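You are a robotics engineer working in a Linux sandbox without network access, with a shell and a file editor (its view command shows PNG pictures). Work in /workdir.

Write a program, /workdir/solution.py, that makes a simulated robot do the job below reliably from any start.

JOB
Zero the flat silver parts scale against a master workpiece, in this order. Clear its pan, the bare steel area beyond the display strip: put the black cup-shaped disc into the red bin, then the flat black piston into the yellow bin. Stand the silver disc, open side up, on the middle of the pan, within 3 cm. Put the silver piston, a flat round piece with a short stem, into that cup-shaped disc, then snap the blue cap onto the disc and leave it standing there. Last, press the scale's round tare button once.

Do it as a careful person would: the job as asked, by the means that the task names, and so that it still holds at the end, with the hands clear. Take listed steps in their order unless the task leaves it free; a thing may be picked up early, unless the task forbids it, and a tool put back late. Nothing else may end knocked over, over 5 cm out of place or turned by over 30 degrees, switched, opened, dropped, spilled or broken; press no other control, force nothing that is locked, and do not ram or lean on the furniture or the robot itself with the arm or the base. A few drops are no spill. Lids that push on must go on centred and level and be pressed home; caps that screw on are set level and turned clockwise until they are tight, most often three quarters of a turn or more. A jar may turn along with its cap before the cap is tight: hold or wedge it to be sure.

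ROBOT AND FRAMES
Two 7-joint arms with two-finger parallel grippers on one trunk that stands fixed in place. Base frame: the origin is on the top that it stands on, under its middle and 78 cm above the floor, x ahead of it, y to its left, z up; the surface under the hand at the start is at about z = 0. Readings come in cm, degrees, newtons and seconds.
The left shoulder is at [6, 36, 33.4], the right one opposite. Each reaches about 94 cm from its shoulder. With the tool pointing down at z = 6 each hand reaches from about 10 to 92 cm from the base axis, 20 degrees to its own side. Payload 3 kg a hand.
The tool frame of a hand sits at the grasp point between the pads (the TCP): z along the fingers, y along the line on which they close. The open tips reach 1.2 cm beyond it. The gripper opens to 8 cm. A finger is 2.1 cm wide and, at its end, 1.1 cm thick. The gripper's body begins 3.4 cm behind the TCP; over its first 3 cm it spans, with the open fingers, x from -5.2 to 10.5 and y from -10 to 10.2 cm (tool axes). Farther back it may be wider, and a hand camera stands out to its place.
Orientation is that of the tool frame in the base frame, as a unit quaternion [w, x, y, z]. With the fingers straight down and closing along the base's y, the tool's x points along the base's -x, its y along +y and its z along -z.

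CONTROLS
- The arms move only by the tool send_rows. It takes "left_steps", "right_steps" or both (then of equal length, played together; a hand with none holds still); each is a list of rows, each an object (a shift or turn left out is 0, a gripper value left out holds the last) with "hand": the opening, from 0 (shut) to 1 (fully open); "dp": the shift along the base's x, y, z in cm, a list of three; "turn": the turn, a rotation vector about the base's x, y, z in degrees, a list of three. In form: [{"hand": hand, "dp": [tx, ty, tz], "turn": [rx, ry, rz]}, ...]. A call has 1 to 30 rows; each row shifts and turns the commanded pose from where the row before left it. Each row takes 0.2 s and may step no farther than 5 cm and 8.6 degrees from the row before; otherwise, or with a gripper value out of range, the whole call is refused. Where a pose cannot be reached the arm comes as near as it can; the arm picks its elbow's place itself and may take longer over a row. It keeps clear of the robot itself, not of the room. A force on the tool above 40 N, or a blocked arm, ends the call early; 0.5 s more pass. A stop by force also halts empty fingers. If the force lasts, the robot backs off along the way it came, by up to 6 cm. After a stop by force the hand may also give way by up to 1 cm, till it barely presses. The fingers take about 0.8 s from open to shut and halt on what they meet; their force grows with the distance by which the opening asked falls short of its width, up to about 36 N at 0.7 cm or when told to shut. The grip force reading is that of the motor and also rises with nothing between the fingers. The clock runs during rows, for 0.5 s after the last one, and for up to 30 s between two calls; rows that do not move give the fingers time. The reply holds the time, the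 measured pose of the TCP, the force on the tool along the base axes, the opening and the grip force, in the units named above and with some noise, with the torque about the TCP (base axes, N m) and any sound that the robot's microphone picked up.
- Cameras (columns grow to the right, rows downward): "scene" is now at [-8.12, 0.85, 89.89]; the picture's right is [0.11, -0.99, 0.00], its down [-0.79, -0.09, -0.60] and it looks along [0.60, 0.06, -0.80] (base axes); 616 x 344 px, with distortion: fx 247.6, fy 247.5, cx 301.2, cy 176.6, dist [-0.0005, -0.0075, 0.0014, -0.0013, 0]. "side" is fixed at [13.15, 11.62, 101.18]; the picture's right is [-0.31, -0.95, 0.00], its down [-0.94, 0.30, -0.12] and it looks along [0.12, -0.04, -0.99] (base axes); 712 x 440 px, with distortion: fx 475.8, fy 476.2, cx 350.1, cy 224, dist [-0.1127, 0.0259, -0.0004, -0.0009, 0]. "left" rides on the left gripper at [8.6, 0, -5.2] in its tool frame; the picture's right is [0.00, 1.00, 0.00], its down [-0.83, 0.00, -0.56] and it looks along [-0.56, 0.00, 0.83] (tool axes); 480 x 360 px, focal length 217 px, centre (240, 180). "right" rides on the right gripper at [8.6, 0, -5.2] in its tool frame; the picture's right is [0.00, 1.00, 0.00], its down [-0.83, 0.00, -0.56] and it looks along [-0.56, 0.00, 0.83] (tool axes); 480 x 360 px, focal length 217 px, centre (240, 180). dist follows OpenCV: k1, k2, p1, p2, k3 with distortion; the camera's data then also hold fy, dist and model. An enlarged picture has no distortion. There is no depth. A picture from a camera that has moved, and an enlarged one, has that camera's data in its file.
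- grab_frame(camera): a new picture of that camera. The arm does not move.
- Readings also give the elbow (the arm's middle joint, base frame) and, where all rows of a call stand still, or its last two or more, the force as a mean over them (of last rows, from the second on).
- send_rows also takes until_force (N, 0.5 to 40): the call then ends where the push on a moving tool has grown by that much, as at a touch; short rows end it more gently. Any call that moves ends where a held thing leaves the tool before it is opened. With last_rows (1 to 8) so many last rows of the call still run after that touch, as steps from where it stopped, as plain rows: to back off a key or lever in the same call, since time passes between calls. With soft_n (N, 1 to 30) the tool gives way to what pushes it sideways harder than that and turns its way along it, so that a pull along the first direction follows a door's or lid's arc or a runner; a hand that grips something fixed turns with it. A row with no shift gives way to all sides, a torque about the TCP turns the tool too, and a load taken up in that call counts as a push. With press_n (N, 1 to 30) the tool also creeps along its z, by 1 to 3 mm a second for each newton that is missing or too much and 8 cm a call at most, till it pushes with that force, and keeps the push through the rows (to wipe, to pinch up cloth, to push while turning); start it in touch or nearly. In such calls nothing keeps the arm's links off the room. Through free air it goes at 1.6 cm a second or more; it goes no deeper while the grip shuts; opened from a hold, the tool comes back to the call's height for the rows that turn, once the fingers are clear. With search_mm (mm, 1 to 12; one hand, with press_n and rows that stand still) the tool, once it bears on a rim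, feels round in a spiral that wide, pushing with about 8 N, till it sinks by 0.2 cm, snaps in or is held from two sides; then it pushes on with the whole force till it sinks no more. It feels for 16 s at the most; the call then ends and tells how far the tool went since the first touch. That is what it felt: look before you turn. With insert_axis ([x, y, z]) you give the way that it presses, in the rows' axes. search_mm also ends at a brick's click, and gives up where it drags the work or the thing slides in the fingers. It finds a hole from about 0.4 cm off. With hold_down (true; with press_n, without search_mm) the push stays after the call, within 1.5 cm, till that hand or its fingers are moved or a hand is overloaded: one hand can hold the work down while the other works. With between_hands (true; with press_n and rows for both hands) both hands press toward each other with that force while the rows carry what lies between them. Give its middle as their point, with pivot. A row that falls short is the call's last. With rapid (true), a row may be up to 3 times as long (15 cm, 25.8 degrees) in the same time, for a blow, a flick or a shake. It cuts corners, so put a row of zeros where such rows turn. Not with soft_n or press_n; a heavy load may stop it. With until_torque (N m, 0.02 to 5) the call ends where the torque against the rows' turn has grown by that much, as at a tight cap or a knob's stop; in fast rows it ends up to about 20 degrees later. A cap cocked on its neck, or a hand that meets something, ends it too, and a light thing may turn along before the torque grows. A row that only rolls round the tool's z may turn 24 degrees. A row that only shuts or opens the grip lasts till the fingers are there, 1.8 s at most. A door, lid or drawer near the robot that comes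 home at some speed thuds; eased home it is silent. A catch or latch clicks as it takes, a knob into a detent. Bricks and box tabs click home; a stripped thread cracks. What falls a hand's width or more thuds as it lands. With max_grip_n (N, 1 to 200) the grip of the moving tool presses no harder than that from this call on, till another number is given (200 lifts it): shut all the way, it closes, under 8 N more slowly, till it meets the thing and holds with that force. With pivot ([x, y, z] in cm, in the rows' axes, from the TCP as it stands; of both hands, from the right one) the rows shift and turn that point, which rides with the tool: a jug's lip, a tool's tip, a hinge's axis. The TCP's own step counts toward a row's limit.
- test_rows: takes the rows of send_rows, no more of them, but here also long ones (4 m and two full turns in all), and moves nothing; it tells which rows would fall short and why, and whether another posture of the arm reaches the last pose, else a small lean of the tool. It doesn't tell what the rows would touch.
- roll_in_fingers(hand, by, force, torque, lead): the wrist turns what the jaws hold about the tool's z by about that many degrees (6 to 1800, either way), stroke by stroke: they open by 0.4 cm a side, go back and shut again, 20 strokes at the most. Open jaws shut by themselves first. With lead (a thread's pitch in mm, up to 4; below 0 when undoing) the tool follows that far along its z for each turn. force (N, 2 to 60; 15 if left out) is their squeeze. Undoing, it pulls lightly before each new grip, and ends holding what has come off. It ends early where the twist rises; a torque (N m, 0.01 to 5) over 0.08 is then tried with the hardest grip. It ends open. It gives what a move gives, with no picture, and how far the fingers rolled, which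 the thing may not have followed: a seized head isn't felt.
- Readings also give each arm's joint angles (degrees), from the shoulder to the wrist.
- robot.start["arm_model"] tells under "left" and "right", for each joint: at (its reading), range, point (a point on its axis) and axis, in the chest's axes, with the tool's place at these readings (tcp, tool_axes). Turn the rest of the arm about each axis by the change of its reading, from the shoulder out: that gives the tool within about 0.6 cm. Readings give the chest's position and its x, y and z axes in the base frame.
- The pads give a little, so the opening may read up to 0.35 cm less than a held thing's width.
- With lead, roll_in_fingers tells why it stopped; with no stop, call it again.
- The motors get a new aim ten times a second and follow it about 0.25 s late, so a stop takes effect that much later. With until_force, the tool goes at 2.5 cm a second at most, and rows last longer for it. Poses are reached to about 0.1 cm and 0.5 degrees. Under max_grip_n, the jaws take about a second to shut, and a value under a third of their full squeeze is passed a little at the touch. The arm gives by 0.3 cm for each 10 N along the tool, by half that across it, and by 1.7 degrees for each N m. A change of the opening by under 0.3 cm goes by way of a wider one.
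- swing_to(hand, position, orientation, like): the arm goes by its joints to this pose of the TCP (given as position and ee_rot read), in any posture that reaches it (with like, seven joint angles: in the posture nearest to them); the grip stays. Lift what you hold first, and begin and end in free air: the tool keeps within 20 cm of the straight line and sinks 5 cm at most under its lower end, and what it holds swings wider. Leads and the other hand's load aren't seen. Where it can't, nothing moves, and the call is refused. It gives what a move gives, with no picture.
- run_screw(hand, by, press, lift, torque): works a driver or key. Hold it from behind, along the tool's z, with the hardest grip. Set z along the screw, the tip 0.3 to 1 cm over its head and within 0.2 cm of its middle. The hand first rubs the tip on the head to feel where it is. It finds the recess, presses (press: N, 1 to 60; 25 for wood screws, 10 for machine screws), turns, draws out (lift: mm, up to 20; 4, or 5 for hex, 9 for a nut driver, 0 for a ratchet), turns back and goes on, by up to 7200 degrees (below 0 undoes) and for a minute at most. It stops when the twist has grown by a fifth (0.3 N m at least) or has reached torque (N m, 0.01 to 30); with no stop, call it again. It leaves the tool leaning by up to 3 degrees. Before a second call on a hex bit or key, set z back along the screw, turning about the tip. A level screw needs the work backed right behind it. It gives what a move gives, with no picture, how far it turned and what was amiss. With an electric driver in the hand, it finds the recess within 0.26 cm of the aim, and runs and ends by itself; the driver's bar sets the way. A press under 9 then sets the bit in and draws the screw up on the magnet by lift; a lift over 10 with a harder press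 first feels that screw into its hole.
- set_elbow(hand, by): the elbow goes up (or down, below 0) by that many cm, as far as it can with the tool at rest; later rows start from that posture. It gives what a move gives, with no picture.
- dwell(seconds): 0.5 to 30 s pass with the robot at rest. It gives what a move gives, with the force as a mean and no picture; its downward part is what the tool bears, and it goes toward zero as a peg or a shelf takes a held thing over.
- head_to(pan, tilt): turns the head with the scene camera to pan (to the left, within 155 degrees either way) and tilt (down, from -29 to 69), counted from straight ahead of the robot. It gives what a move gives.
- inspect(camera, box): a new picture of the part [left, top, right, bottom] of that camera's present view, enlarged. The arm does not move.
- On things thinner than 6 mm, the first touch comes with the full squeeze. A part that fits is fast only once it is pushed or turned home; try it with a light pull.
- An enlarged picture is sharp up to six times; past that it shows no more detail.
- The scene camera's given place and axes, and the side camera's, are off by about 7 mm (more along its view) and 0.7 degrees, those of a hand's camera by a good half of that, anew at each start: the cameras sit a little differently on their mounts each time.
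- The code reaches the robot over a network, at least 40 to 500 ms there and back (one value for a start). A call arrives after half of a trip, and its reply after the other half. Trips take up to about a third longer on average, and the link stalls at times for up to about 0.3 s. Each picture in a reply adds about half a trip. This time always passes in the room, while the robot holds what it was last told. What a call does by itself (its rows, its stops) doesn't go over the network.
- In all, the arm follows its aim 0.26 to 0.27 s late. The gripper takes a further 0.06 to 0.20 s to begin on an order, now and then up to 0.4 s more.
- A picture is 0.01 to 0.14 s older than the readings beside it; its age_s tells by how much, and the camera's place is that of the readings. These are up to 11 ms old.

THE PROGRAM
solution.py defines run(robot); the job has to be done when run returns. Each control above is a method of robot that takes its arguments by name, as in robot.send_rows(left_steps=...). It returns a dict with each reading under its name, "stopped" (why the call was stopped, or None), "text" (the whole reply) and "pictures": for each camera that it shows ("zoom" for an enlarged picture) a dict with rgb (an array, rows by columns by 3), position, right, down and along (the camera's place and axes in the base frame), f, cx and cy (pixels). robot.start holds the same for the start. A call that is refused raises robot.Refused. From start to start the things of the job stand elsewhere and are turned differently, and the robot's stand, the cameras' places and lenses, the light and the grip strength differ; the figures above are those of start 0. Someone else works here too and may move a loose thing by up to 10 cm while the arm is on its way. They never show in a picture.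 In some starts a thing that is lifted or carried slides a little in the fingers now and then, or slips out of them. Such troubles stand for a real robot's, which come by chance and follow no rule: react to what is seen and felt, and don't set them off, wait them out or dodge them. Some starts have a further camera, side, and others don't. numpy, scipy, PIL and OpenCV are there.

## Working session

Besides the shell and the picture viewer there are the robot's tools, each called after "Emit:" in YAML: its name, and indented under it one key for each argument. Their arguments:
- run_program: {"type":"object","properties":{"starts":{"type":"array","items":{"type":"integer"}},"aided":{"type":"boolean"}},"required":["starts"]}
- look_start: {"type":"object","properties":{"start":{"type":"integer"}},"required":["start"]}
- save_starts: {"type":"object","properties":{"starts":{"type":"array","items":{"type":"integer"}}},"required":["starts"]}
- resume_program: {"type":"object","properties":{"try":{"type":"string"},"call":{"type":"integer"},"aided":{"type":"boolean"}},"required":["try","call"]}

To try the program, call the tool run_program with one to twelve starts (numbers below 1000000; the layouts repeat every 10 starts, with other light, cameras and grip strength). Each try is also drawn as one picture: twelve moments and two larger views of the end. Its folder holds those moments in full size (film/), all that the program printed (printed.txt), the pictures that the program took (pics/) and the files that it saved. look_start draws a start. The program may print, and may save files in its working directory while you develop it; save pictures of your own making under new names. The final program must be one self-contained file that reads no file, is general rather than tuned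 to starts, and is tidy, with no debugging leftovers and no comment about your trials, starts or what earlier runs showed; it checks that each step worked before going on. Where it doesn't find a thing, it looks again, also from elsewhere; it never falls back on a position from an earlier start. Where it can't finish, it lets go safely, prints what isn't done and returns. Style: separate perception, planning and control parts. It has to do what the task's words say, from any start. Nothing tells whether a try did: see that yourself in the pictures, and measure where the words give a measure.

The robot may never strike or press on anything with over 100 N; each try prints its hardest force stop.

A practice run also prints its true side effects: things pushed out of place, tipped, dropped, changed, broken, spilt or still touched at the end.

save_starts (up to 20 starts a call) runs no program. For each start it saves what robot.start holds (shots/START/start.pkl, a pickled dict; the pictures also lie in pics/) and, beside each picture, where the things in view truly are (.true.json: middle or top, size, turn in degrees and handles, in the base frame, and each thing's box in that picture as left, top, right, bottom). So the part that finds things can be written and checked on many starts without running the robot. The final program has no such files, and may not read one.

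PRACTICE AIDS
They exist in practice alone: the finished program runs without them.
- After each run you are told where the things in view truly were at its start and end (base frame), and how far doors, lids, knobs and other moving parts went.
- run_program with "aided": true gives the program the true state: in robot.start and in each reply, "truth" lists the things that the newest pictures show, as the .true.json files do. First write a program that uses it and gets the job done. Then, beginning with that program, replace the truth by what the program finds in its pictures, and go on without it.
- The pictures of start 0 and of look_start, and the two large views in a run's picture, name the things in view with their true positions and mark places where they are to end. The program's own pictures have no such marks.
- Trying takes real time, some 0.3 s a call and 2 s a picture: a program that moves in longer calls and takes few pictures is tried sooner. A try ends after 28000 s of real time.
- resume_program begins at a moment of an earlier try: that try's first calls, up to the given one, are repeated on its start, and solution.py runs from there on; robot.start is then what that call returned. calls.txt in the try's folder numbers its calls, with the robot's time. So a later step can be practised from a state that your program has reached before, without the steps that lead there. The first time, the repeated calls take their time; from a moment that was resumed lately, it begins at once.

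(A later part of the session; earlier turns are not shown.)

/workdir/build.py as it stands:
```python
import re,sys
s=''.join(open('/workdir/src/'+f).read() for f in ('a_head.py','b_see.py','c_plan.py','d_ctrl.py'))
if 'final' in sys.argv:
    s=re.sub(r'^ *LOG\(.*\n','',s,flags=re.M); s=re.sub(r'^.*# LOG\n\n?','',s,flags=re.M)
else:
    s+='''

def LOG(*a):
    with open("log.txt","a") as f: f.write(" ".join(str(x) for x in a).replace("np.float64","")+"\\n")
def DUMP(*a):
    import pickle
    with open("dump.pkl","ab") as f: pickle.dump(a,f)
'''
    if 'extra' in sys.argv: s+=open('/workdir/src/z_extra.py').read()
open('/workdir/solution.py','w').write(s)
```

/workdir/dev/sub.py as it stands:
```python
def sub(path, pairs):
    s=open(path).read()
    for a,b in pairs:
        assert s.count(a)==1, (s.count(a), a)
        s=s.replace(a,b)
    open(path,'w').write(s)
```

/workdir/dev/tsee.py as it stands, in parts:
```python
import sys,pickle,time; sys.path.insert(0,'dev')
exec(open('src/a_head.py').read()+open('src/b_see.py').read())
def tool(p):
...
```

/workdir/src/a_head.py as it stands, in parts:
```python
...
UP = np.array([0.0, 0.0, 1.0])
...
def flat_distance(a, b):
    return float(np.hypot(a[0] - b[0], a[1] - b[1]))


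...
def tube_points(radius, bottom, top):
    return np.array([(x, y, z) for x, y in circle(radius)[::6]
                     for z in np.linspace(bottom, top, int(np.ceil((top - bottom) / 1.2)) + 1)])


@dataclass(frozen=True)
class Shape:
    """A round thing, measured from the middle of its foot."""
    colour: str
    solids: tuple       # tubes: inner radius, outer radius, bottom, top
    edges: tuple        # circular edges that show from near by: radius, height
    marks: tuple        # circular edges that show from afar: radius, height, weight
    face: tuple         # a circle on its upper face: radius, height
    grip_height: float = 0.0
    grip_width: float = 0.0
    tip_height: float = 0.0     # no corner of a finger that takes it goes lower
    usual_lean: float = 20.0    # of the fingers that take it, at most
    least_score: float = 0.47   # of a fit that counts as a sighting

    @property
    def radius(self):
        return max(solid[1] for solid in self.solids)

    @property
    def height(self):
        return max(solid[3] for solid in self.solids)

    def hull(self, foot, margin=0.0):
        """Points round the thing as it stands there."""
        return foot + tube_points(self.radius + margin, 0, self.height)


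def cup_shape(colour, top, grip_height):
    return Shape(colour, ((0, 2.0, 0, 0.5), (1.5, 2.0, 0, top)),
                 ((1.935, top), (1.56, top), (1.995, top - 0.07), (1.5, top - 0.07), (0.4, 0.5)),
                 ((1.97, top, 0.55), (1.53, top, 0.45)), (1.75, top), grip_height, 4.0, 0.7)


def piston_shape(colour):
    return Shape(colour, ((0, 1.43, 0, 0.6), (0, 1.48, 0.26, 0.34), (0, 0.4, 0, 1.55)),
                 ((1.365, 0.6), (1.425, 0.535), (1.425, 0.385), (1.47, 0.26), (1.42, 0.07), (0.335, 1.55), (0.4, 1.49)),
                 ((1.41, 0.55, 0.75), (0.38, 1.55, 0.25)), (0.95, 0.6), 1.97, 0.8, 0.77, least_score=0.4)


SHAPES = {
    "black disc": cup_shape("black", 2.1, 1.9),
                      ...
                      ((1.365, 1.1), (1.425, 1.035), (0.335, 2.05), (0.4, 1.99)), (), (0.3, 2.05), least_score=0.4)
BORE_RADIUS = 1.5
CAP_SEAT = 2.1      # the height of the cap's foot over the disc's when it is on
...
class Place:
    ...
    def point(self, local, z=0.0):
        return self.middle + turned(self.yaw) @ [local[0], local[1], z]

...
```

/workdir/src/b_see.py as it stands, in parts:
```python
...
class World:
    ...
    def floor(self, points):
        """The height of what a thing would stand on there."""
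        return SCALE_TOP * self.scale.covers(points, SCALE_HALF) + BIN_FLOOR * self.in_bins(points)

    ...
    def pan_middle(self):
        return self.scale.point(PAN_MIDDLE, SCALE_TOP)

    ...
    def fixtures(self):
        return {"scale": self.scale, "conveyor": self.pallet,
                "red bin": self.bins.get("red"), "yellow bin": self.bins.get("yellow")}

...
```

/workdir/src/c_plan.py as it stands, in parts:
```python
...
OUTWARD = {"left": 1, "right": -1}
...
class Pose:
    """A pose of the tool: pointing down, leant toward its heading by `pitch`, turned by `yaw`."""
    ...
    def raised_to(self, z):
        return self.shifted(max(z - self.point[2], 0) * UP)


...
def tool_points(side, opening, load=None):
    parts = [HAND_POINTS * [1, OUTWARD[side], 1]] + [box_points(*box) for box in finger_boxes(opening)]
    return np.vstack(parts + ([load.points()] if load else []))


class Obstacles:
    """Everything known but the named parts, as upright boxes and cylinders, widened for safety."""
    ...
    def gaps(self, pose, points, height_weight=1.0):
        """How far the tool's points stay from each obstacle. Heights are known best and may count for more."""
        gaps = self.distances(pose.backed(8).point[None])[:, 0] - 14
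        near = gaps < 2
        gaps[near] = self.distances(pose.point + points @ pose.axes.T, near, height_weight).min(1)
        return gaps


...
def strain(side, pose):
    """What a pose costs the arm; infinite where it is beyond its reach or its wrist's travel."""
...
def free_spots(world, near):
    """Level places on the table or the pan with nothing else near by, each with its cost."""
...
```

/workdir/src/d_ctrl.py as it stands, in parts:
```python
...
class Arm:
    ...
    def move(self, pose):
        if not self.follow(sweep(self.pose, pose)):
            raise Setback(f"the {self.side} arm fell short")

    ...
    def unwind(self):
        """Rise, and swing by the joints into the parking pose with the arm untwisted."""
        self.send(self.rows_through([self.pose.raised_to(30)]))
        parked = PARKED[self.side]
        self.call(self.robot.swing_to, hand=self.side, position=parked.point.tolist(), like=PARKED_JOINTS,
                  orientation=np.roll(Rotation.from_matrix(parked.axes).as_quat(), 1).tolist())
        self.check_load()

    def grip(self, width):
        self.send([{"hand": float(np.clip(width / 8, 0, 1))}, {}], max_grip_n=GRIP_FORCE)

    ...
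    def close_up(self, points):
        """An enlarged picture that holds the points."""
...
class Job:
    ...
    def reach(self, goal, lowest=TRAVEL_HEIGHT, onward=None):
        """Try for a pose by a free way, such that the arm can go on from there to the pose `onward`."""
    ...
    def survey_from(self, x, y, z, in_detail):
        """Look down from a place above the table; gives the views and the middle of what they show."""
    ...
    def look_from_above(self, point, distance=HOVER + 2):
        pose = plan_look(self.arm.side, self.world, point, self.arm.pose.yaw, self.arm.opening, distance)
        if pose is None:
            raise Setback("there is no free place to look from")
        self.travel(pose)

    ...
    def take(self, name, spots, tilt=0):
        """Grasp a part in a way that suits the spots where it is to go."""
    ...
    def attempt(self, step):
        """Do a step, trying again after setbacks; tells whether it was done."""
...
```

View /tmp/m.png

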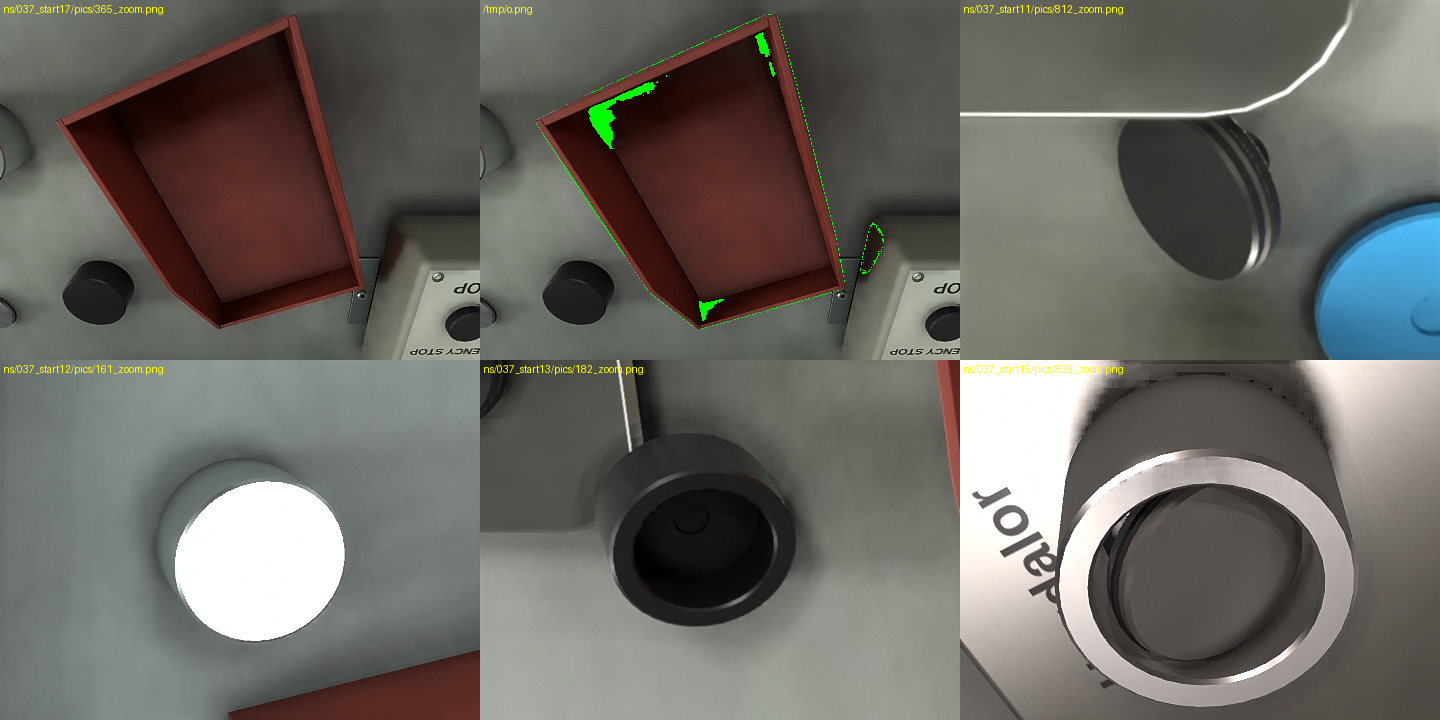

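```bash
cd /workdir; sed -n '/DROP silver piston/,$p' runs/037_start15/log.txt | grep -E "^(seated|poked|on disc|SETBACK|TEXT|TEST|plan|no way|UNW)" | cut -c1-220 | head -40; sed -n '/DROP black piston/,$p' runs/037_start11/log.txt | grep -E "^(sight black piston|SETBACK)" | awk '{print $NF}' | tr '\n' ' '
```

```text
SETBACK the silver piston slipped out of the fingers [28.27 -2.58  8.19] 437.8
seated [0.09 0.16 0.  ] 0.12
on disc silver piston [-0.34 -0.05  0.17] 3.1 0.33
poked 3.26 [0.0, 1.2, 4.4]
seated [-0.17 -0.02  0.  ] 0.11
on disc silver piston [-0.22 -0.46  0.48] 6.2 0.42
poked 3.25 [-0.7, 1.0, 4.3]
seated [-0.12 -0.03  0.  ] 0.11
on disc silver piston [-0.22 -0.43  0.43] 6.0 0.42
poked 3.23 [0.3, -0.5, 5.5]
seated [-0.12 -0.03  0.  ] 0.11
on disc silver piston [-0.32 -0.67  0.72] 2.3 0.39
poked 3.23 [1.2, -0.4, 3.3]
seated [-0.04 -0.01  0.  ] 0.12
on disc silver piston [-0.31 -0.65  0.68] 2.4 0.4
poked 3.17 [-0.2, -0.1, 2.2]
seated [ 0.   -0.17  0.  ] 0.1
on disc silver piston [-0.23 -0.47  0.48] 5.7 0.38
poked 2.76 [0.6, 0.2, 6.3]
SETBACK cannot find the silver piston [60.09 -5.97 38.19] 644.6
seated [ 0.26 -0.02  0.  ] 0.12
on disc silver piston [-0.16 -0.01 -0.11] 1.1 0.43
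poked 2.55 [-1.7, 0.2, 3.2]
seated [0.17 0.04 0.  ] 0.08
on disc silver piston [-0.24 -0.49  0.56] 6.8 0.41
poked 2.53 [0.1, -0.2, 4.1]
seated [0.02 0.29 0.  ] 0.1
on disc silver piston [-0.29 -0.55  0.64] 9.3 0.41
poked 2.5 [-0.3, -1.6, 5.2]
seated [-0.02  0.21  0.  ] 0.1
on disc silver piston [ 0.16  0.83 -1.58] 15.5 0.4
poked 2.52 [-0.2, -1.0, 7.0]
seated [0.05 0.26 0.  ] 0.11
on disc silver piston [-0.25 -0.5   0.52] 5.8 0.39
poked 2.47 [0.3, 0.1, 1.9]
seated [0.02 0.27 0.  ] 0.11
on disc silver piston [-0.27 -0.53  0.64] 9.6 0.41
poked 2.41 [0.2, 0.3, 0.4]
SETBACK cannot find the silver piston [60.03 -6.16 37.76] 867.3
seated [0.25 0.   0.  ] 0.13
305.6 0.18 0.4 0.32 0.26 0.47 0.16 0.13 0.29 0.26 0.37 0.23 0.29 0.37 0.31 0.21 0.18 404.6 0.18 0.2 0.27 0.41 0.2 0.16 0.38 0.26 0.26 0.37 0.32 0.2 0.47 0.16 0.13 0.35 0.26 0.37 0.23 0.29 0.31 566.0 0.18 0.2 0.41 0.19 0.17 0.41 0.26 0.26 0.36 0.32 0.2 0.47 0.16 0.13 0.28 0.26 0.38 0.23 0.26 0.31 720.5 0.18 0.2 0.41 0.2 0.16 0.4 0.25 0.25 0.41 0.2 0.16 0.38 0.26 0.27 0.42 0.19 0.17 0.4 0.26 0.27 0.4 0.32 0.25 0.46 0.16 0.13 0.28 0.27 0.38 0.2 0.28 0.31 922.9 0.18 0.19 0.41 0.2 0.16 0.39 0.26 0.26 0.41 0.2 0.16 0.39 0.26 0.27 0.41 0.2 0.16 0.4 0.26 0.26 0.41 0.2 0.15 0.39 0.27 0.26 0.41 0.2 0.17 0.39 0.27 0.26 0.41 0.2 0.16 0.38 0.26 0.26 0.41 1174.1 
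```

```bash
cd /workdir; cp -r src dev/src_037; cat > /tmp/e3.py <<'EOF'
exec(open('/workdir/dev/sub.py').read())
s=open('src/a_head.py').read()
i=s.index('@dataclass(frozen=True)\nclass Shape'); j=s.index('BORE_RADIUS =')
s=s[:i]+'''@dataclass(frozen=True)
class Shape:
    """A round thing, measured from the middle of its foot."""
    colour: str
    solids: tuple               # tubes: inner radius, outer radius, bottom, top
    edges: tuple                # circular edges that show from near by: radius, height
    face: tuple                 # a circle on its upper face: radius, height
    marks: tuple = ()           # circular edges that show from afar: radius, height, weight
    underside: tuple = ()       # circular edges that show once it has tipped
    waist: float = 0.0          # the height at which it is widest
    grip_width: float = 0.0
    grip_height: float = 0.0
    tip_height: float = 0.0     # no corner of a finger that takes it goes lower
    usual_lean: float = 20.0    # of the fingers that take it, at most
    righting_turn: float = 80.0     # turned this far, it does not fall back the way it had tipped
    least_score: float = 0.47   # of a fit that counts as a sighting

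    @property
    def radius(self):
        return max(solid[1] for solid in self.solids)

    @property
    def height(self):
        return max(solid[3] for solid in self.solids)

    def hull(self, foot, margin=0.0):
        """Points round the thing as it stands there."""
        return foot + tube_points(self.radius + margin, 0, self.height)

    def waist_height(self, axis):
        """How high the middle of its waist is when it lies with its axis this way."""
        return max(radius * np.hypot(*axis[:2]) + (self.waist - z) * axis[2]
                   for _, radius, *heights in self.solids for z in heights)

    def lying_foot(self, place, axis):
        """Its foot when it lies at this place with its axis this way."""
        return place + self.waist_height(axis) * UP - self.waist * axis


def cup_shape(colour, top, grip_height):
    return Shape(colour, solids=((0, 2.0, 0, 0.5), (1.5, 2.0, 0, top)),
                 edges=((1.935, top), (1.56, top), (1.995, top - 0.07), (1.5, top - 0.07), (0.4, 0.5)),
                 face=(1.75, top), marks=((1.97, top, 0.55), (1.53, top, 0.45)), underside=((1.935, 0), (1.995, 0.07)),
                 waist=top / 2, grip_width=4.0, grip_height=grip_height, tip_height=0.7)


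def piston_shape(colour):
    return Shape(colour, solids=((0, 1.43, 0, 0.6), (0, 1.48, 0.26, 0.34), (0, 0.4, 0, 1.55)),
                 edges=((1.365, 0.6), (1.425, 0.535), (1.425, 0.385), (1.47, 0.26), (1.42, 0.07),
                        (0.335, 1.55), (0.4, 1.49)),
                 face=(0.95, 0.6), marks=((1.41, 0.55, 0.75), (0.38, 1.55, 0.25)), underside=((1.365, 0),),
                 waist=0.3, grip_width=0.8, grip_height=1.97, tip_height=0.77, least_score=0.4)


SHAPES = {
    "black disc": cup_shape("black", 2.1, 1.9),
    "black piston": piston_shape("black"),
    "silver disc": cup_shape("silver", 2.5, 2.0),
    "silver piston": piston_shape("silver"),
    "blue cap": Shape("blue", solids=((0, 1.45, 0, 0.4), (0, 2.0, 0.4, 0.8)),
                      edges=((1.935, 0.8), (1.995, 0.735), (2.0, 0.48), (0.45, 0.8)),
                      face=(1.2, 0.8), marks=((1.98, 0.75, 1.0),), underside=((1.39, 0), (1.45, 0.06), (1.935, 0.4)),
                      waist=0.6, grip_width=4.0, grip_height=1.55, tip_height=0.25, usual_lean=10, righting_turn=110),
    "tare button": Shape("black", solids=((0, 0.9, 0, 0.25),), edges=((0.9, 0.2), (0.9, 0.02)), face=(0.75, 0.25),
                         marks=((0.9, 0.15, 1.0),)),
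}
# The silver disc with the silver piston down on its floor; the edges are the piston's.
SEATED_PISTON = Shape("silver", solids=((1.5, 2.0, 0, 2.5), (0, 1.43, 0, 1.1), (0, 0.4, 0, 2.05)),
                      edges=((1.365, 1.1), (1.425, 1.035), (0.335, 2.05), (0.4, 1.99)), face=(0.3, 2.05),
                      least_score=0.4)
'''+s[j:]
open('src/a_head.py','w').write(s)
EOF
python /tmp/e3.py
cat > src/z_extra.py <<'EOF'

def run(robot):
    job = Job(robot); w = job.world; rng = np.random.default_rng()
    job.attempt(job.look_round)
    names = ["black disc", "black piston", "silver disc", "silver piston", "blue cap"]
    for name in names:
        try:
            job.take(name, lambda: free_spots(w, np.array([28., 0, 0])))
            arm = job.arm
            spots = free_spots(w, w.pan_middle())
            for k in range(40):
                if rng.random() < 0.35:
                    p = w.scale.point((rng.uniform(-6, 6), rng.choice([-1, 1]) * 8.4)); pitch = rng.uniform(0, 30); z = 5.5
                else:
                    p = spots[rng.integers(len(spots))][1]; pitch = rng.uniform(75, 125); z = 6.5
                if any(flat_distance(p, f) < 7 for f in w.parts.values()): continue
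                pose = Pose(p + z * UP, -OUTWARD[arm.side] * rng.uniform(30, 100), pitch)
                if strain(arm.side, pose) < np.inf and Obstacles(w).gaps(pose, tool_points(arm.side, 5)).min() > 0.3 and job.reach(pose, 9): break
            arm.load = None; arm.grip(6); robot.dwell(seconds=2)
            arm.move(arm.pose.raised_to(16))
            if arm.contorted: arm.unwind()
            views, centre = job.survey_from(p[0], p[1], 24, True)
            truth = [t for t in robot.grab_frame(camera=arm.side)["truth"] if t["name"] == name.split()[1] and t["centre"][2] < 8
                     and all(flat_distance(t["centre"], f) > 2 for f in w.parts.values())]
            t = truth[0]; c = np.array([*t["centre"][:2], 0.0]); c[2] = w.floor(c)
            far = arm.close_up(SHAPES[name].hull(c + [*rng.uniform(-.7, .7, 2), 0], 2.0))
            job.look_from_above(c + UP, 7)
            near = arm.close_up(SHAPES[name].hull(c, 1.2))
            pack = lambda v: (v.picture, v.mount, v.hidden)
            DUMP(name, t, [pack(v) for v in views], centre, pack(far), pack(near), p, [(q.x, q.y, q.yaw) for q in w.fixtures().values()], dict(w.parts))
            print(name, round(pitch), t["centre"], t["tilt"])
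            w.parts[name] = c
        except (Setback, IndexError, TypeError) as e:
            print("failed", name, e); job.arm.load = None
EOF
cp src/z_extra.py dev/z_tipdata.py; python build.py extra
```

```text
(no output)
```

Emit:
run_program:
  starts: [10,11,15,17,19]
  aided: true

```text
start 10: the program ran to its end; ended at 311 s after 280 calls; force stops 0; side effects: disc silver tipped; cap is still touched; picture: runs/038_start10/film.png
truly, at the start (base frame, cm): disc middle [30.8, 6.7, 2.9], turned -151.0 degrees; rejects bin middle [39.5, 31.0, 2.5], turned -84.0 degrees; piston middle [36.3, 13.3, 2.6], turned -117.0 degrees; pistons bin middle [49.5, -13.6, 2.5], turned 88.0 degrees; disc middle [25.3, 22.3, 1.3], turned 169.0 degrees; parts scale pan top [33.3, 10.2, 1.8], turned -90.0 degrees; piston middle [48.0, 10.4, 0.8], turned -123.0 degrees; parts scale tare button middle [25.3, 5.0, 1.9], slid to -0.0 (shut 0.0, open 0.2); pallet plate middle [59.5, 9.8, 13.0], turned 0.0 degrees; disc middle [56.4, 16.1, 16.1], turned 0.0 degrees; emergency stop middle [49.0, 44.9, 8.1], slid to 0.0 (shut 0.0, open 0.8); conveyor stop button middle [43.2, 44.9, 6.0], slid to -0.0 (shut 0.0, open 0.4); conveyor start button middle [43.2, 48.8, 6.0], slid to -0.0 (shut 0.0, open 0.4); cap middle [42.0, -1.8, 0.4], turned 0.0 degrees; belt speed dial middle [44.1, 53.5, 6.4], turned to 0.0 degrees (shut -45.0, open 45.0); destination switch middle [44.3, 60.3, 6.4], turned to -45.0 degrees (shut -45.0, open 45.0)
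truly, at the end (base frame, cm): disc middle [19.1, 20.3, 2.0], turned -101.0 degrees; rejects bin middle [39.5, 31.0, 2.5], turned -84.0 degrees; piston middle [28.9, 1.2, 1.6], turned -154.0 degrees; pistons bin middle [49.5, -13.6, 2.5], turned 88.0 degrees; disc middle [37.1, 21.8, 2.0], turned -178.0 degrees; parts scale pan top [33.3, 10.2, 1.8], turned -90.0 degrees; piston middle [28.7, 23.1, 0.8], turned 146.0 degrees; parts scale tare button middle [25.3, 5.0, 1.9], slid to -0.0 (shut 0.0, open 0.2); cap middle [41.9, -1.8, 28.7], turned 0.0 degrees; pallet plate middle [59.5, 9.8, 13.0], turned 0.0 degrees; disc middle [56.4, 16.1, 16.1], turned 0.0 degrees; parts scale middle [31.5, 10.2, 0.9], turned -90.0 degrees; pallet gate middle [47.1, 70.0, 13.5], slid to 0.0 (shut 0.0, open 2.4); belt speed dial middle [44.1, 53.5, 6.4], turned to 0.0 degrees (shut -45.0, open 45.0); destination switch middle [44.3, 60.3, 6.4], turned to -45.0 degrees (shut -45.0, open 45.0); conveyor start button middle [43.2, 48.8, 6.0], slid to -0.0 (shut 0.0, open 0.4)
truly, parts that move: parts scale tare button slides from 0 (shut) to 2 (open) mm: -0 at the start, -0 to -0 on the way, -0 at the end; emergency stop slides from 0 (shut) to 8 (open) mm: 0 at the start, 0 to 0 on the way, 0 at the end; conveyor stop button slides from 0 (shut) to 4 (open) mm: -0 at the start, -0 to -0 on the way, -0 at the end; conveyor start button slides from 0 (shut) to 4 (open) mm: -0 at the start, -0 to -0 on the way, -0 at the end; belt speed dial turns from -45 (shut) to 45 (open) degrees: 0 at the start, 0 to 0 on the way, 0 at the end; destination switch turns from -45 (shut) to 45 (open) degrees: -45 at the start, -45 to -45 on the way, -45 at the end; pallet gate slides from 0 (shut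) to 24 (open) mm: 0 at the start, 0 to 0 on the way, 0 at the end; main switch turns from 0 (shut) to 90 (open) degrees: 90 at the start, 90 to 90 on the way, 90 at the end
black disc 15 [19.1, 20.3, 2.0] 90
black piston 12 [28.9, 1.2, 1.6] 64
silver disc 5 [37.1, 21.8, 2.0] 90
failed silver piston the right hand did not get to its place
failed blue cap a move was refused (it found no way there; nothing moved)

start 11: the program ran to its end; ended at 311 s after 184 calls; force stops 0; side effects: disc silver tipped; picture: runs/038_start11/film.png
truly, at the start (base frame, cm): disc middle [26.0, -6.3, 2.9], turned 133.0 degrees; rejects bin middle [30.3, 30.7, 2.5], turned 11.0 degrees; piston middle [30.8, 4.4, 2.6], turned 67.0 degrees; pistons bin middle [35.9, -24.0, 2.5], turned -4.0 degrees; disc middle [24.5, 16.5, 1.3], turned -167.0 degrees; parts scale pan top [28.3, -0.5, 1.8], turned -90.0 degrees; piston middle [39.4, 4.1, 0.8], turned -43.0 degrees; parts scale tare button middle [20.3, -5.7, 1.9], slid to -0.0 (shut 0.0, open 0.2); disc middle [51.4, 16.1, 16.1], turned 0.0 degrees; emergency stop middle [44.0, 44.9, 8.1], slid to 0.0 (shut 0.0, open 0.8); conveyor stop button middle [38.2, 44.9, 6.0], slid to -0.0 (shut 0.0, open 0.4); pallet plate middle [54.5, 9.8, 13.0], turned 0.0 degrees; conveyor start button middle [38.2, 48.8, 6.0], slid to -0.0 (shut 0.0, open 0.4); belt speed dial middle [39.1, 53.5, 6.4], turned to 0.0 degrees (shut -45.0, open 45.0); main switch middle [44.6, 60.3, 6.4], turned to 90.0 degrees (shut 0.0, open 90.0); destination switch middle [39.3, 60.3, 6.4], turned to -45.0 degrees (shut -45.0, open 45.0)
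truly, at the end (base frame, cm): disc middle [22.2, 9.6, 1.9], turned 152.0 degrees; rejects bin middle [30.3, 30.7, 2.5], turned 11.0 degrees; piston middle [27.0, -8.3, 2.6], turned 102.0 degrees; pistons bin middle [35.9, -24.0, 2.5], turned -4.0 degrees; disc middle [30.8, 14.6, 1.3], turned -173.0 degrees; parts scale pan top [28.3, -0.5, 1.8], turned -90.0 degrees; piston middle [39.4, 4.0, 0.8], turned -43.0 degrees; parts scale tare button middle [20.3, -5.7, 1.9], slid to -0.0 (shut 0.0, open 0.2); cap middle [31.7, 9.1, 1.0], turned 5.0 degrees; parts scale middle [26.5, -0.5, 0.9], turned -90.0 degrees; disc middle [51.4, 16.1, 16.1], turned 0.0 degrees; pallet plate middle [54.5, 9.8, 13.0], turned 0.0 degrees; pallet gate middle [42.1, 70.0, 13.5], slid to 0.0 (shut 0.0, open 2.4); belt speed dial middle [39.1, 53.5, 6.4], turned to 0.0 degrees (shut -45.0, open 45.0); destination switch middle [39.3, 60.3, 6.4], turned to -45.0 degrees (shut -45.0, open 45.0); conveyor stop button middle [38.2, 44.9, 6.0], slid to -0.0 (shut 0.0, open 0.4)
truly, parts that move: parts scale tare button slides from 0 (shut) to 2 (open) mm: -0 at the start, -0 to -0 on the way, -0 at the end; emergency stop slides from 0 (shut) to 8 (open) mm: 0 at the start, 0 to 0 on the way, 0 at the end; conveyor stop button slides from 0 (shut) to 4 (open) mm: -0 at the start, -0 to -0 on the way, -0 at the end; conveyor start button slides from 0 (shut) to 4 (open) mm: -0 at the start, -0 to -0 on the way, -0 at the end; belt speed dial turns from -45 (shut) to 45 (open) degrees: 0 at the start, 0 to 0 on the way, 0 at the end; main switch turns from 0 (shut) to 90 (open) degrees: 90 at the start, 90 to 90 on the way, 90 at the end; destination switch turns from -45 (shut) to 45 (open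) degrees: -45 at the start, -45 to -45 on the way, -45 at the end; pallet gate slides from 0 (shut) to 24 (open) mm: 0 at the start, 0 to 0 on the way, 0 at the end
black disc 17 [22.1, 9.3, 1.9] 31
black piston 15 [27.0, -8.3, 2.6] 0
silver disc 18 [30.8, 14.6, 1.3] 180
silver piston 9 [39.4, 4.0, 0.8] 0
blue cap 11 [31.7, 9.1, 1.0] 26

start 15: the program ran to its end; ended at 264 s after 168 calls; force stops 0; side effects: disc silver tipped; picture: runs/038_start15/film.png
truly, at the start (base frame, cm): disc middle [31.8, -8.2, 2.9], turned 38.0 degrees; rejects bin middle [29.0, 24.2, 2.5], turned -152.0 degrees; piston middle [26.2, 0.4, 2.6], turned -75.0 degrees; pistons bin middle [37.3, -34.8, 2.5], turned -7.0 degrees; disc middle [13.9, 10.1, 1.3], turned 53.0 degrees; parts scale pan top [28.3, -2.8, 1.8], turned -90.0 degrees; piston middle [39.3, 8.5, 0.8], turned 19.0 degrees; parts scale tare button middle [20.3, -8.0, 1.9], slid to -0.0 (shut 0.0, open 0.2); disc middle [51.4, 11.1, 16.1], turned 0.0 degrees; pallet plate middle [54.5, 4.8, 13.0], turned 0.0 degrees; cap middle [37.0, -14.9, 0.4], turned 0.0 degrees; emergency stop middle [44.0, 39.9, 8.1], slid to 0.0 (shut 0.0, open 0.8); conveyor stop button middle [38.2, 39.9, 6.0], slid to -0.0 (shut 0.0, open 0.4); conveyor start button middle [38.2, 43.8, 6.0], slid to -0.0 (shut 0.0, open 0.4); parts scale middle [26.5, -2.8, 0.9], turned -90.0 degrees; belt speed dial middle [39.1, 48.5, 6.4], turned to 0.0 degrees (shut -45.0, open 45.0)
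truly, at the end (base frame, cm): disc middle [30.4, 12.5, 1.1], turned -18.0 degrees; rejects bin middle [29.0, 24.2, 2.5], turned -152.0 degrees; piston middle [28.1, 9.8, 0.8], turned 170.0 degrees; pistons bin middle [37.3, -34.8, 2.5], turned -7.0 degrees; disc middle [27.5, -14.2, 2.0], turned -9.0 degrees; parts scale pan top [28.3, -2.8, 1.8], turned -90.0 degrees; piston middle [39.3, 8.5, 0.8], turned 20.0 degrees; parts scale tare button middle [20.3, -8.0, 1.9], slid to -0.0 (shut 0.0, open 0.2); cap middle [37.0, -14.9, 0.4], turned 0.0 degrees; parts scale middle [26.5, -2.8, 0.9], turned -90.0 degrees; pallet plate middle [54.5, 4.8, 13.0], turned 0.0 degrees; pallet gate middle [42.1, 65.0, 13.5], slid to 0.0 (shut 0.0, open 2.4); disc middle [51.4, 11.1, 16.1], turned 0.0 degrees; destination switch middle [39.3, 55.3, 6.4], turned to -45.0 degrees (shut -45.0, open 45.0); belt speed dial middle [39.1, 48.5, 6.4], turned to 0.0 degrees (shut -45.0, open 45.0); main switch middle [44.6, 55.3, 6.4], turned to 90.0 degrees (shut 0.0, open 90.0)
truly, parts that move: parts scale tare button slides from 0 (shut) to 2 (open) mm: -0 at the start, -0 to -0 on the way, -0 at the end; emergency stop slides from 0 (shut) to 8 (open) mm: 0 at the start, 0 to 0 on the way, 0 at the end; conveyor stop button slides from 0 (shut) to 4 (open) mm: -0 at the start, -0 to -0 on the way, -0 at the end; conveyor start button slides from 0 (shut) to 4 (open) mm: -0 at the start, -0 to -0 on the way, -0 at the end; belt speed dial turns from -45 (shut) to 45 (open) degrees: 0 at the start, 0 to 0 on the way, 0 at the end; pallet gate slides from 0 (shut) to 24 (open) mm: 0 at the start, 0 to 0 on the way, 0 at the end; destination switch turns from -45 (shut) to 45 (open)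 degrees: -45 at the start, -45 to -45 on the way, -45 at the end; main switch turns from 0 (shut) to 90 (open) degrees: 90 at the start, 90 to 90 on the way, 90 at the end
black disc 8 [30.4, 12.5, 1.1] 180
black piston 10 [28.1, 9.8, 0.8] 136
silver disc 1 [27.5, -14.2, 2.0] 90
silver piston 7 [39.3, 8.5, 0.8] 0
blue cap 8 [37.0, -14.9, 0.4] 0

start 17: the program ran to its end; ended at 320 s after 182 calls; force stops 0; side effects: disc silver tipped; picture: runs/038_start17/film.png
truly, at the start (base frame, cm): disc middle [40.8, 1.3, 2.9], turned -11.0 degrees; rejects bin middle [38.3, 28.0, 2.5], turned 21.0 degrees; piston middle [37.0, 6.8, 2.6], turned -168.0 degrees; pistons bin middle [47.9, -24.4, 2.5], turned 166.0 degrees; disc middle [34.9, 14.4, 1.3], turned 76.0 degrees; parts scale pan top [36.7, 1.1, 1.8], turned -90.0 degrees; piston middle [47.3, 9.6, 0.8], turned 2.0 degrees; parts scale tare button middle [28.7, -4.1, 1.9], slid to -0.0 (shut 0.0, open 0.2); pallet plate middle [59.5, 4.8, 13.0], turned 0.0 degrees; disc middle [56.4, 11.1, 16.1], turned 0.0 degrees; emergency stop middle [49.0, 39.9, 8.1], slid to 0.0 (shut 0.0, open 0.8); conveyor stop button middle [43.2, 39.9, 6.0], slid to -0.0 (shut 0.0, open 0.4); conveyor start button middle [43.2, 43.8, 6.0], slid to -0.0 (shut 0.0, open 0.4); cap middle [45.4, -11.0, 0.4], turned 0.0 degrees; belt speed dial middle [44.1, 48.5, 6.4], turned to 0.0 degrees (shut -45.0, open 45.0); main switch middle [49.6, 55.3, 6.4], turned to 90.0 degrees (shut 0.0, open 90.0)
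truly, at the end (base frame, cm): disc middle [33.7, -9.0, 1.9], turned 18.0 degrees; rejects bin middle [38.3, 28.0, 2.5], turned 21.0 degrees; piston middle [30.2, 12.3, 0.8], turned 34.0 degrees; pistons bin middle [47.9, -24.4, 2.5], turned 166.0 degrees; disc middle [41.2, 16.3, 2.0], turned -131.0 degrees; parts scale pan top [36.7, 1.1, 1.8], turned -90.0 degrees; piston middle [37.7, 13.4, 0.8], turned -122.0 degrees; parts scale tare button middle [28.7, -4.1, 1.9], slid to -0.0 (shut 0.0, open 0.2); cap middle [45.3, -11.0, 0.4], turned 0.0 degrees; parts scale middle [34.9, 1.1, 0.9], turned -90.0 degrees; pallet plate middle [59.5, 4.8, 13.0], turned 0.0 degrees; disc middle [56.4, 11.1, 16.1], turned 0.0 degrees; pallet gate middle [47.1, 65.0, 13.5], slid to 0.0 (shut 0.0, open 2.4); press lever middle [43.5, 90.5, 32.0], turned to -0.0 degrees (shut 0.0, open 90.0); destination switch middle [44.3, 55.3, 6.4], turned to -45.0 degrees (shut -45.0, open 45.0); belt speed dial middle [44.1, 48.5, 6.4], turned to 0.0 degrees (shut -45.0, open 45.0)
truly, parts that move: parts scale tare button slides from 0 (shut) to 2 (open) mm: -0 at the start, -0 to -0 on the way, -0 at the end; emergency stop slides from 0 (shut) to 8 (open) mm: 0 at the start, 0 to 0 on the way, 0 at the end; conveyor stop button slides from 0 (shut) to 4 (open) mm: -0 at the start, -0 to -0 on the way, -0 at the end; conveyor start button slides from 0 (shut) to 4 (open) mm: -0 at the start, -0 to -0 on the way, -0 at the end; belt speed dial turns from -45 (shut) to 45 (open) degrees: 0 at the start, 0 to 0 on the way, 0 at the end; main switch turns from 0 (shut) to 90 (open) degrees: 90 at the start, 90 to 90 on the way, 90 at the end; pallet gate slides from 0 (shut) to 24 (open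) mm: 0 at the start, 0 to 0 on the way, 0 at the end; destination switch turns from -45 (shut) to 45 (open) degrees: -45 at the start, -45 to -45 on the way, -45 at the end
black disc 11 [33.7, -8.8, 1.9] 30
black piston 23 [30.2, 12.3, 0.8] 137
silver disc 15 [41.2, 16.3, 2.0] 90
silver piston 9 [37.7, 13.4, 0.8] 180
blue cap 20 [45.3, -11.0, 0.4] 0

start 19: the program ran to its end; ended at 308 s after 175 calls; force stops 0; side effects: disc silver tipped; cap tipped; picture: runs/038_start19/film.png
truly, at the start (base frame, cm): disc middle [30.7, -10.6, 2.9], turned 72.0 degrees; rejects bin middle [32.4, 23.5, 2.5], turned 101.0 degrees; piston middle [29.7, -3.0, 2.6], turned 47.0 degrees; pistons bin middle [37.8, -38.9, 2.5], turned -180.0 degrees; disc middle [29.2, 9.7, 1.3], turned -141.0 degrees; parts scale pan top [28.3, -7.9, 1.8], turned -90.0 degrees; piston middle [44.6, 0.3, 0.8], turned -21.0 degrees; parts scale tare button middle [20.3, -13.1, 1.9], slid to -0.0 (shut 0.0, open 0.2); disc middle [51.4, 6.1, 16.1], turned 0.0 degrees; pallet plate middle [54.5, -0.2, 13.0], turned 0.0 degrees; cap middle [37.0, -19.9, 0.4], turned 0.0 degrees; emergency stop middle [44.0, 34.9, 8.1], slid to 0.0 (shut 0.0, open 0.8); parts scale middle [26.5, -7.9, 0.9], turned -90.0 degrees; conveyor stop button middle [38.2, 34.9, 6.0], slid to -0.0 (shut 0.0, open 0.4)
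truly, at the end (base frame, cm): disc middle [21.4, 7.6, 1.1], turned -14.0 degrees; rejects bin middle [32.4, 23.5, 2.5], turned 101.0 degrees; piston middle [37.7, 5.4, 0.8], turned -89.0 degrees; pistons bin middle [37.8, -38.9, 2.5], turned -180.0 degrees; disc middle [27.6, 4.0, 2.0], turned 8.0 degrees; parts scale pan top [28.3, -7.9, 1.8], turned -90.0 degrees; piston middle [21.8, 1.5, 1.5], turned 77.0 degrees; parts scale tare button middle [20.3, -13.1, 1.9], slid to -0.0 (shut 0.0, open 0.2); cap middle [30.3, -17.2, 1.3], turned 80.0 degrees; parts scale middle [26.5, -7.9, 0.9], turned -90.0 degrees; pallet plate middle [54.5, -0.2, 13.0], turned 0.0 degrees; pallet gate middle [42.1, 60.0, 13.5], slid to 0.0 (shut 0.0, open 2.4); press lever middle [38.5, 85.5, 32.0], turned to -0.0 degrees (shut 0.0, open 90.0); disc middle [51.4, 6.1, 16.1], turned 0.0 degrees; destination switch middle [39.3, 50.3, 6.4], turned to -45.0 degrees (shut -45.0, open 45.0); main switch middle [44.6, 50.3, 6.4], turned to 90.0 degrees (shut 0.0, open 90.0)
truly, parts that move: parts scale tare button slides from 0 (shut) to 2 (open) mm: -0 at the start, -0 to -0 on the way, -0 at the end; emergency stop slides from 0 (shut) to 8 (open) mm: 0 at the start, 0 to 0 on the way, 0 at the end; conveyor stop button slides from 0 (shut) to 4 (open) mm: -0 at the start, -0 to -0 on the way, -0 at the end; pallet gate slides from 0 (shut) to 24 (open) mm: 0 at the start, 0 to 0 on the way, 0 at the end; press lever turns from 0 (shut) to 90 (open) degrees: -0 at the start, -0 to -0 on the way, -0 at the end; destination switch turns from -45 (shut) to 45 (open) degrees: -45 at the start, -45 to -45 on the way, -45 at the end; main switch turns from 0 (shut) to 90 (open) degrees: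 90 at the start, 90 to 90 on the way, 90 at the end; belt speed dial turns from -45 (shut) to 45 (open) degrees: 0 at the start, 0 to 0 on the way, 0 at the end
black disc 19 [21.4, 7.6, 1.1] 180
black piston 3 [37.7, 5.4, 0.8] 0
silver disc 9 [27.6, 4.0, 2.0] 90
silver piston 12 [21.8, 1.5, 1.5] 45
blue cap 2 [30.3, -17.2, 1.3] 40
```

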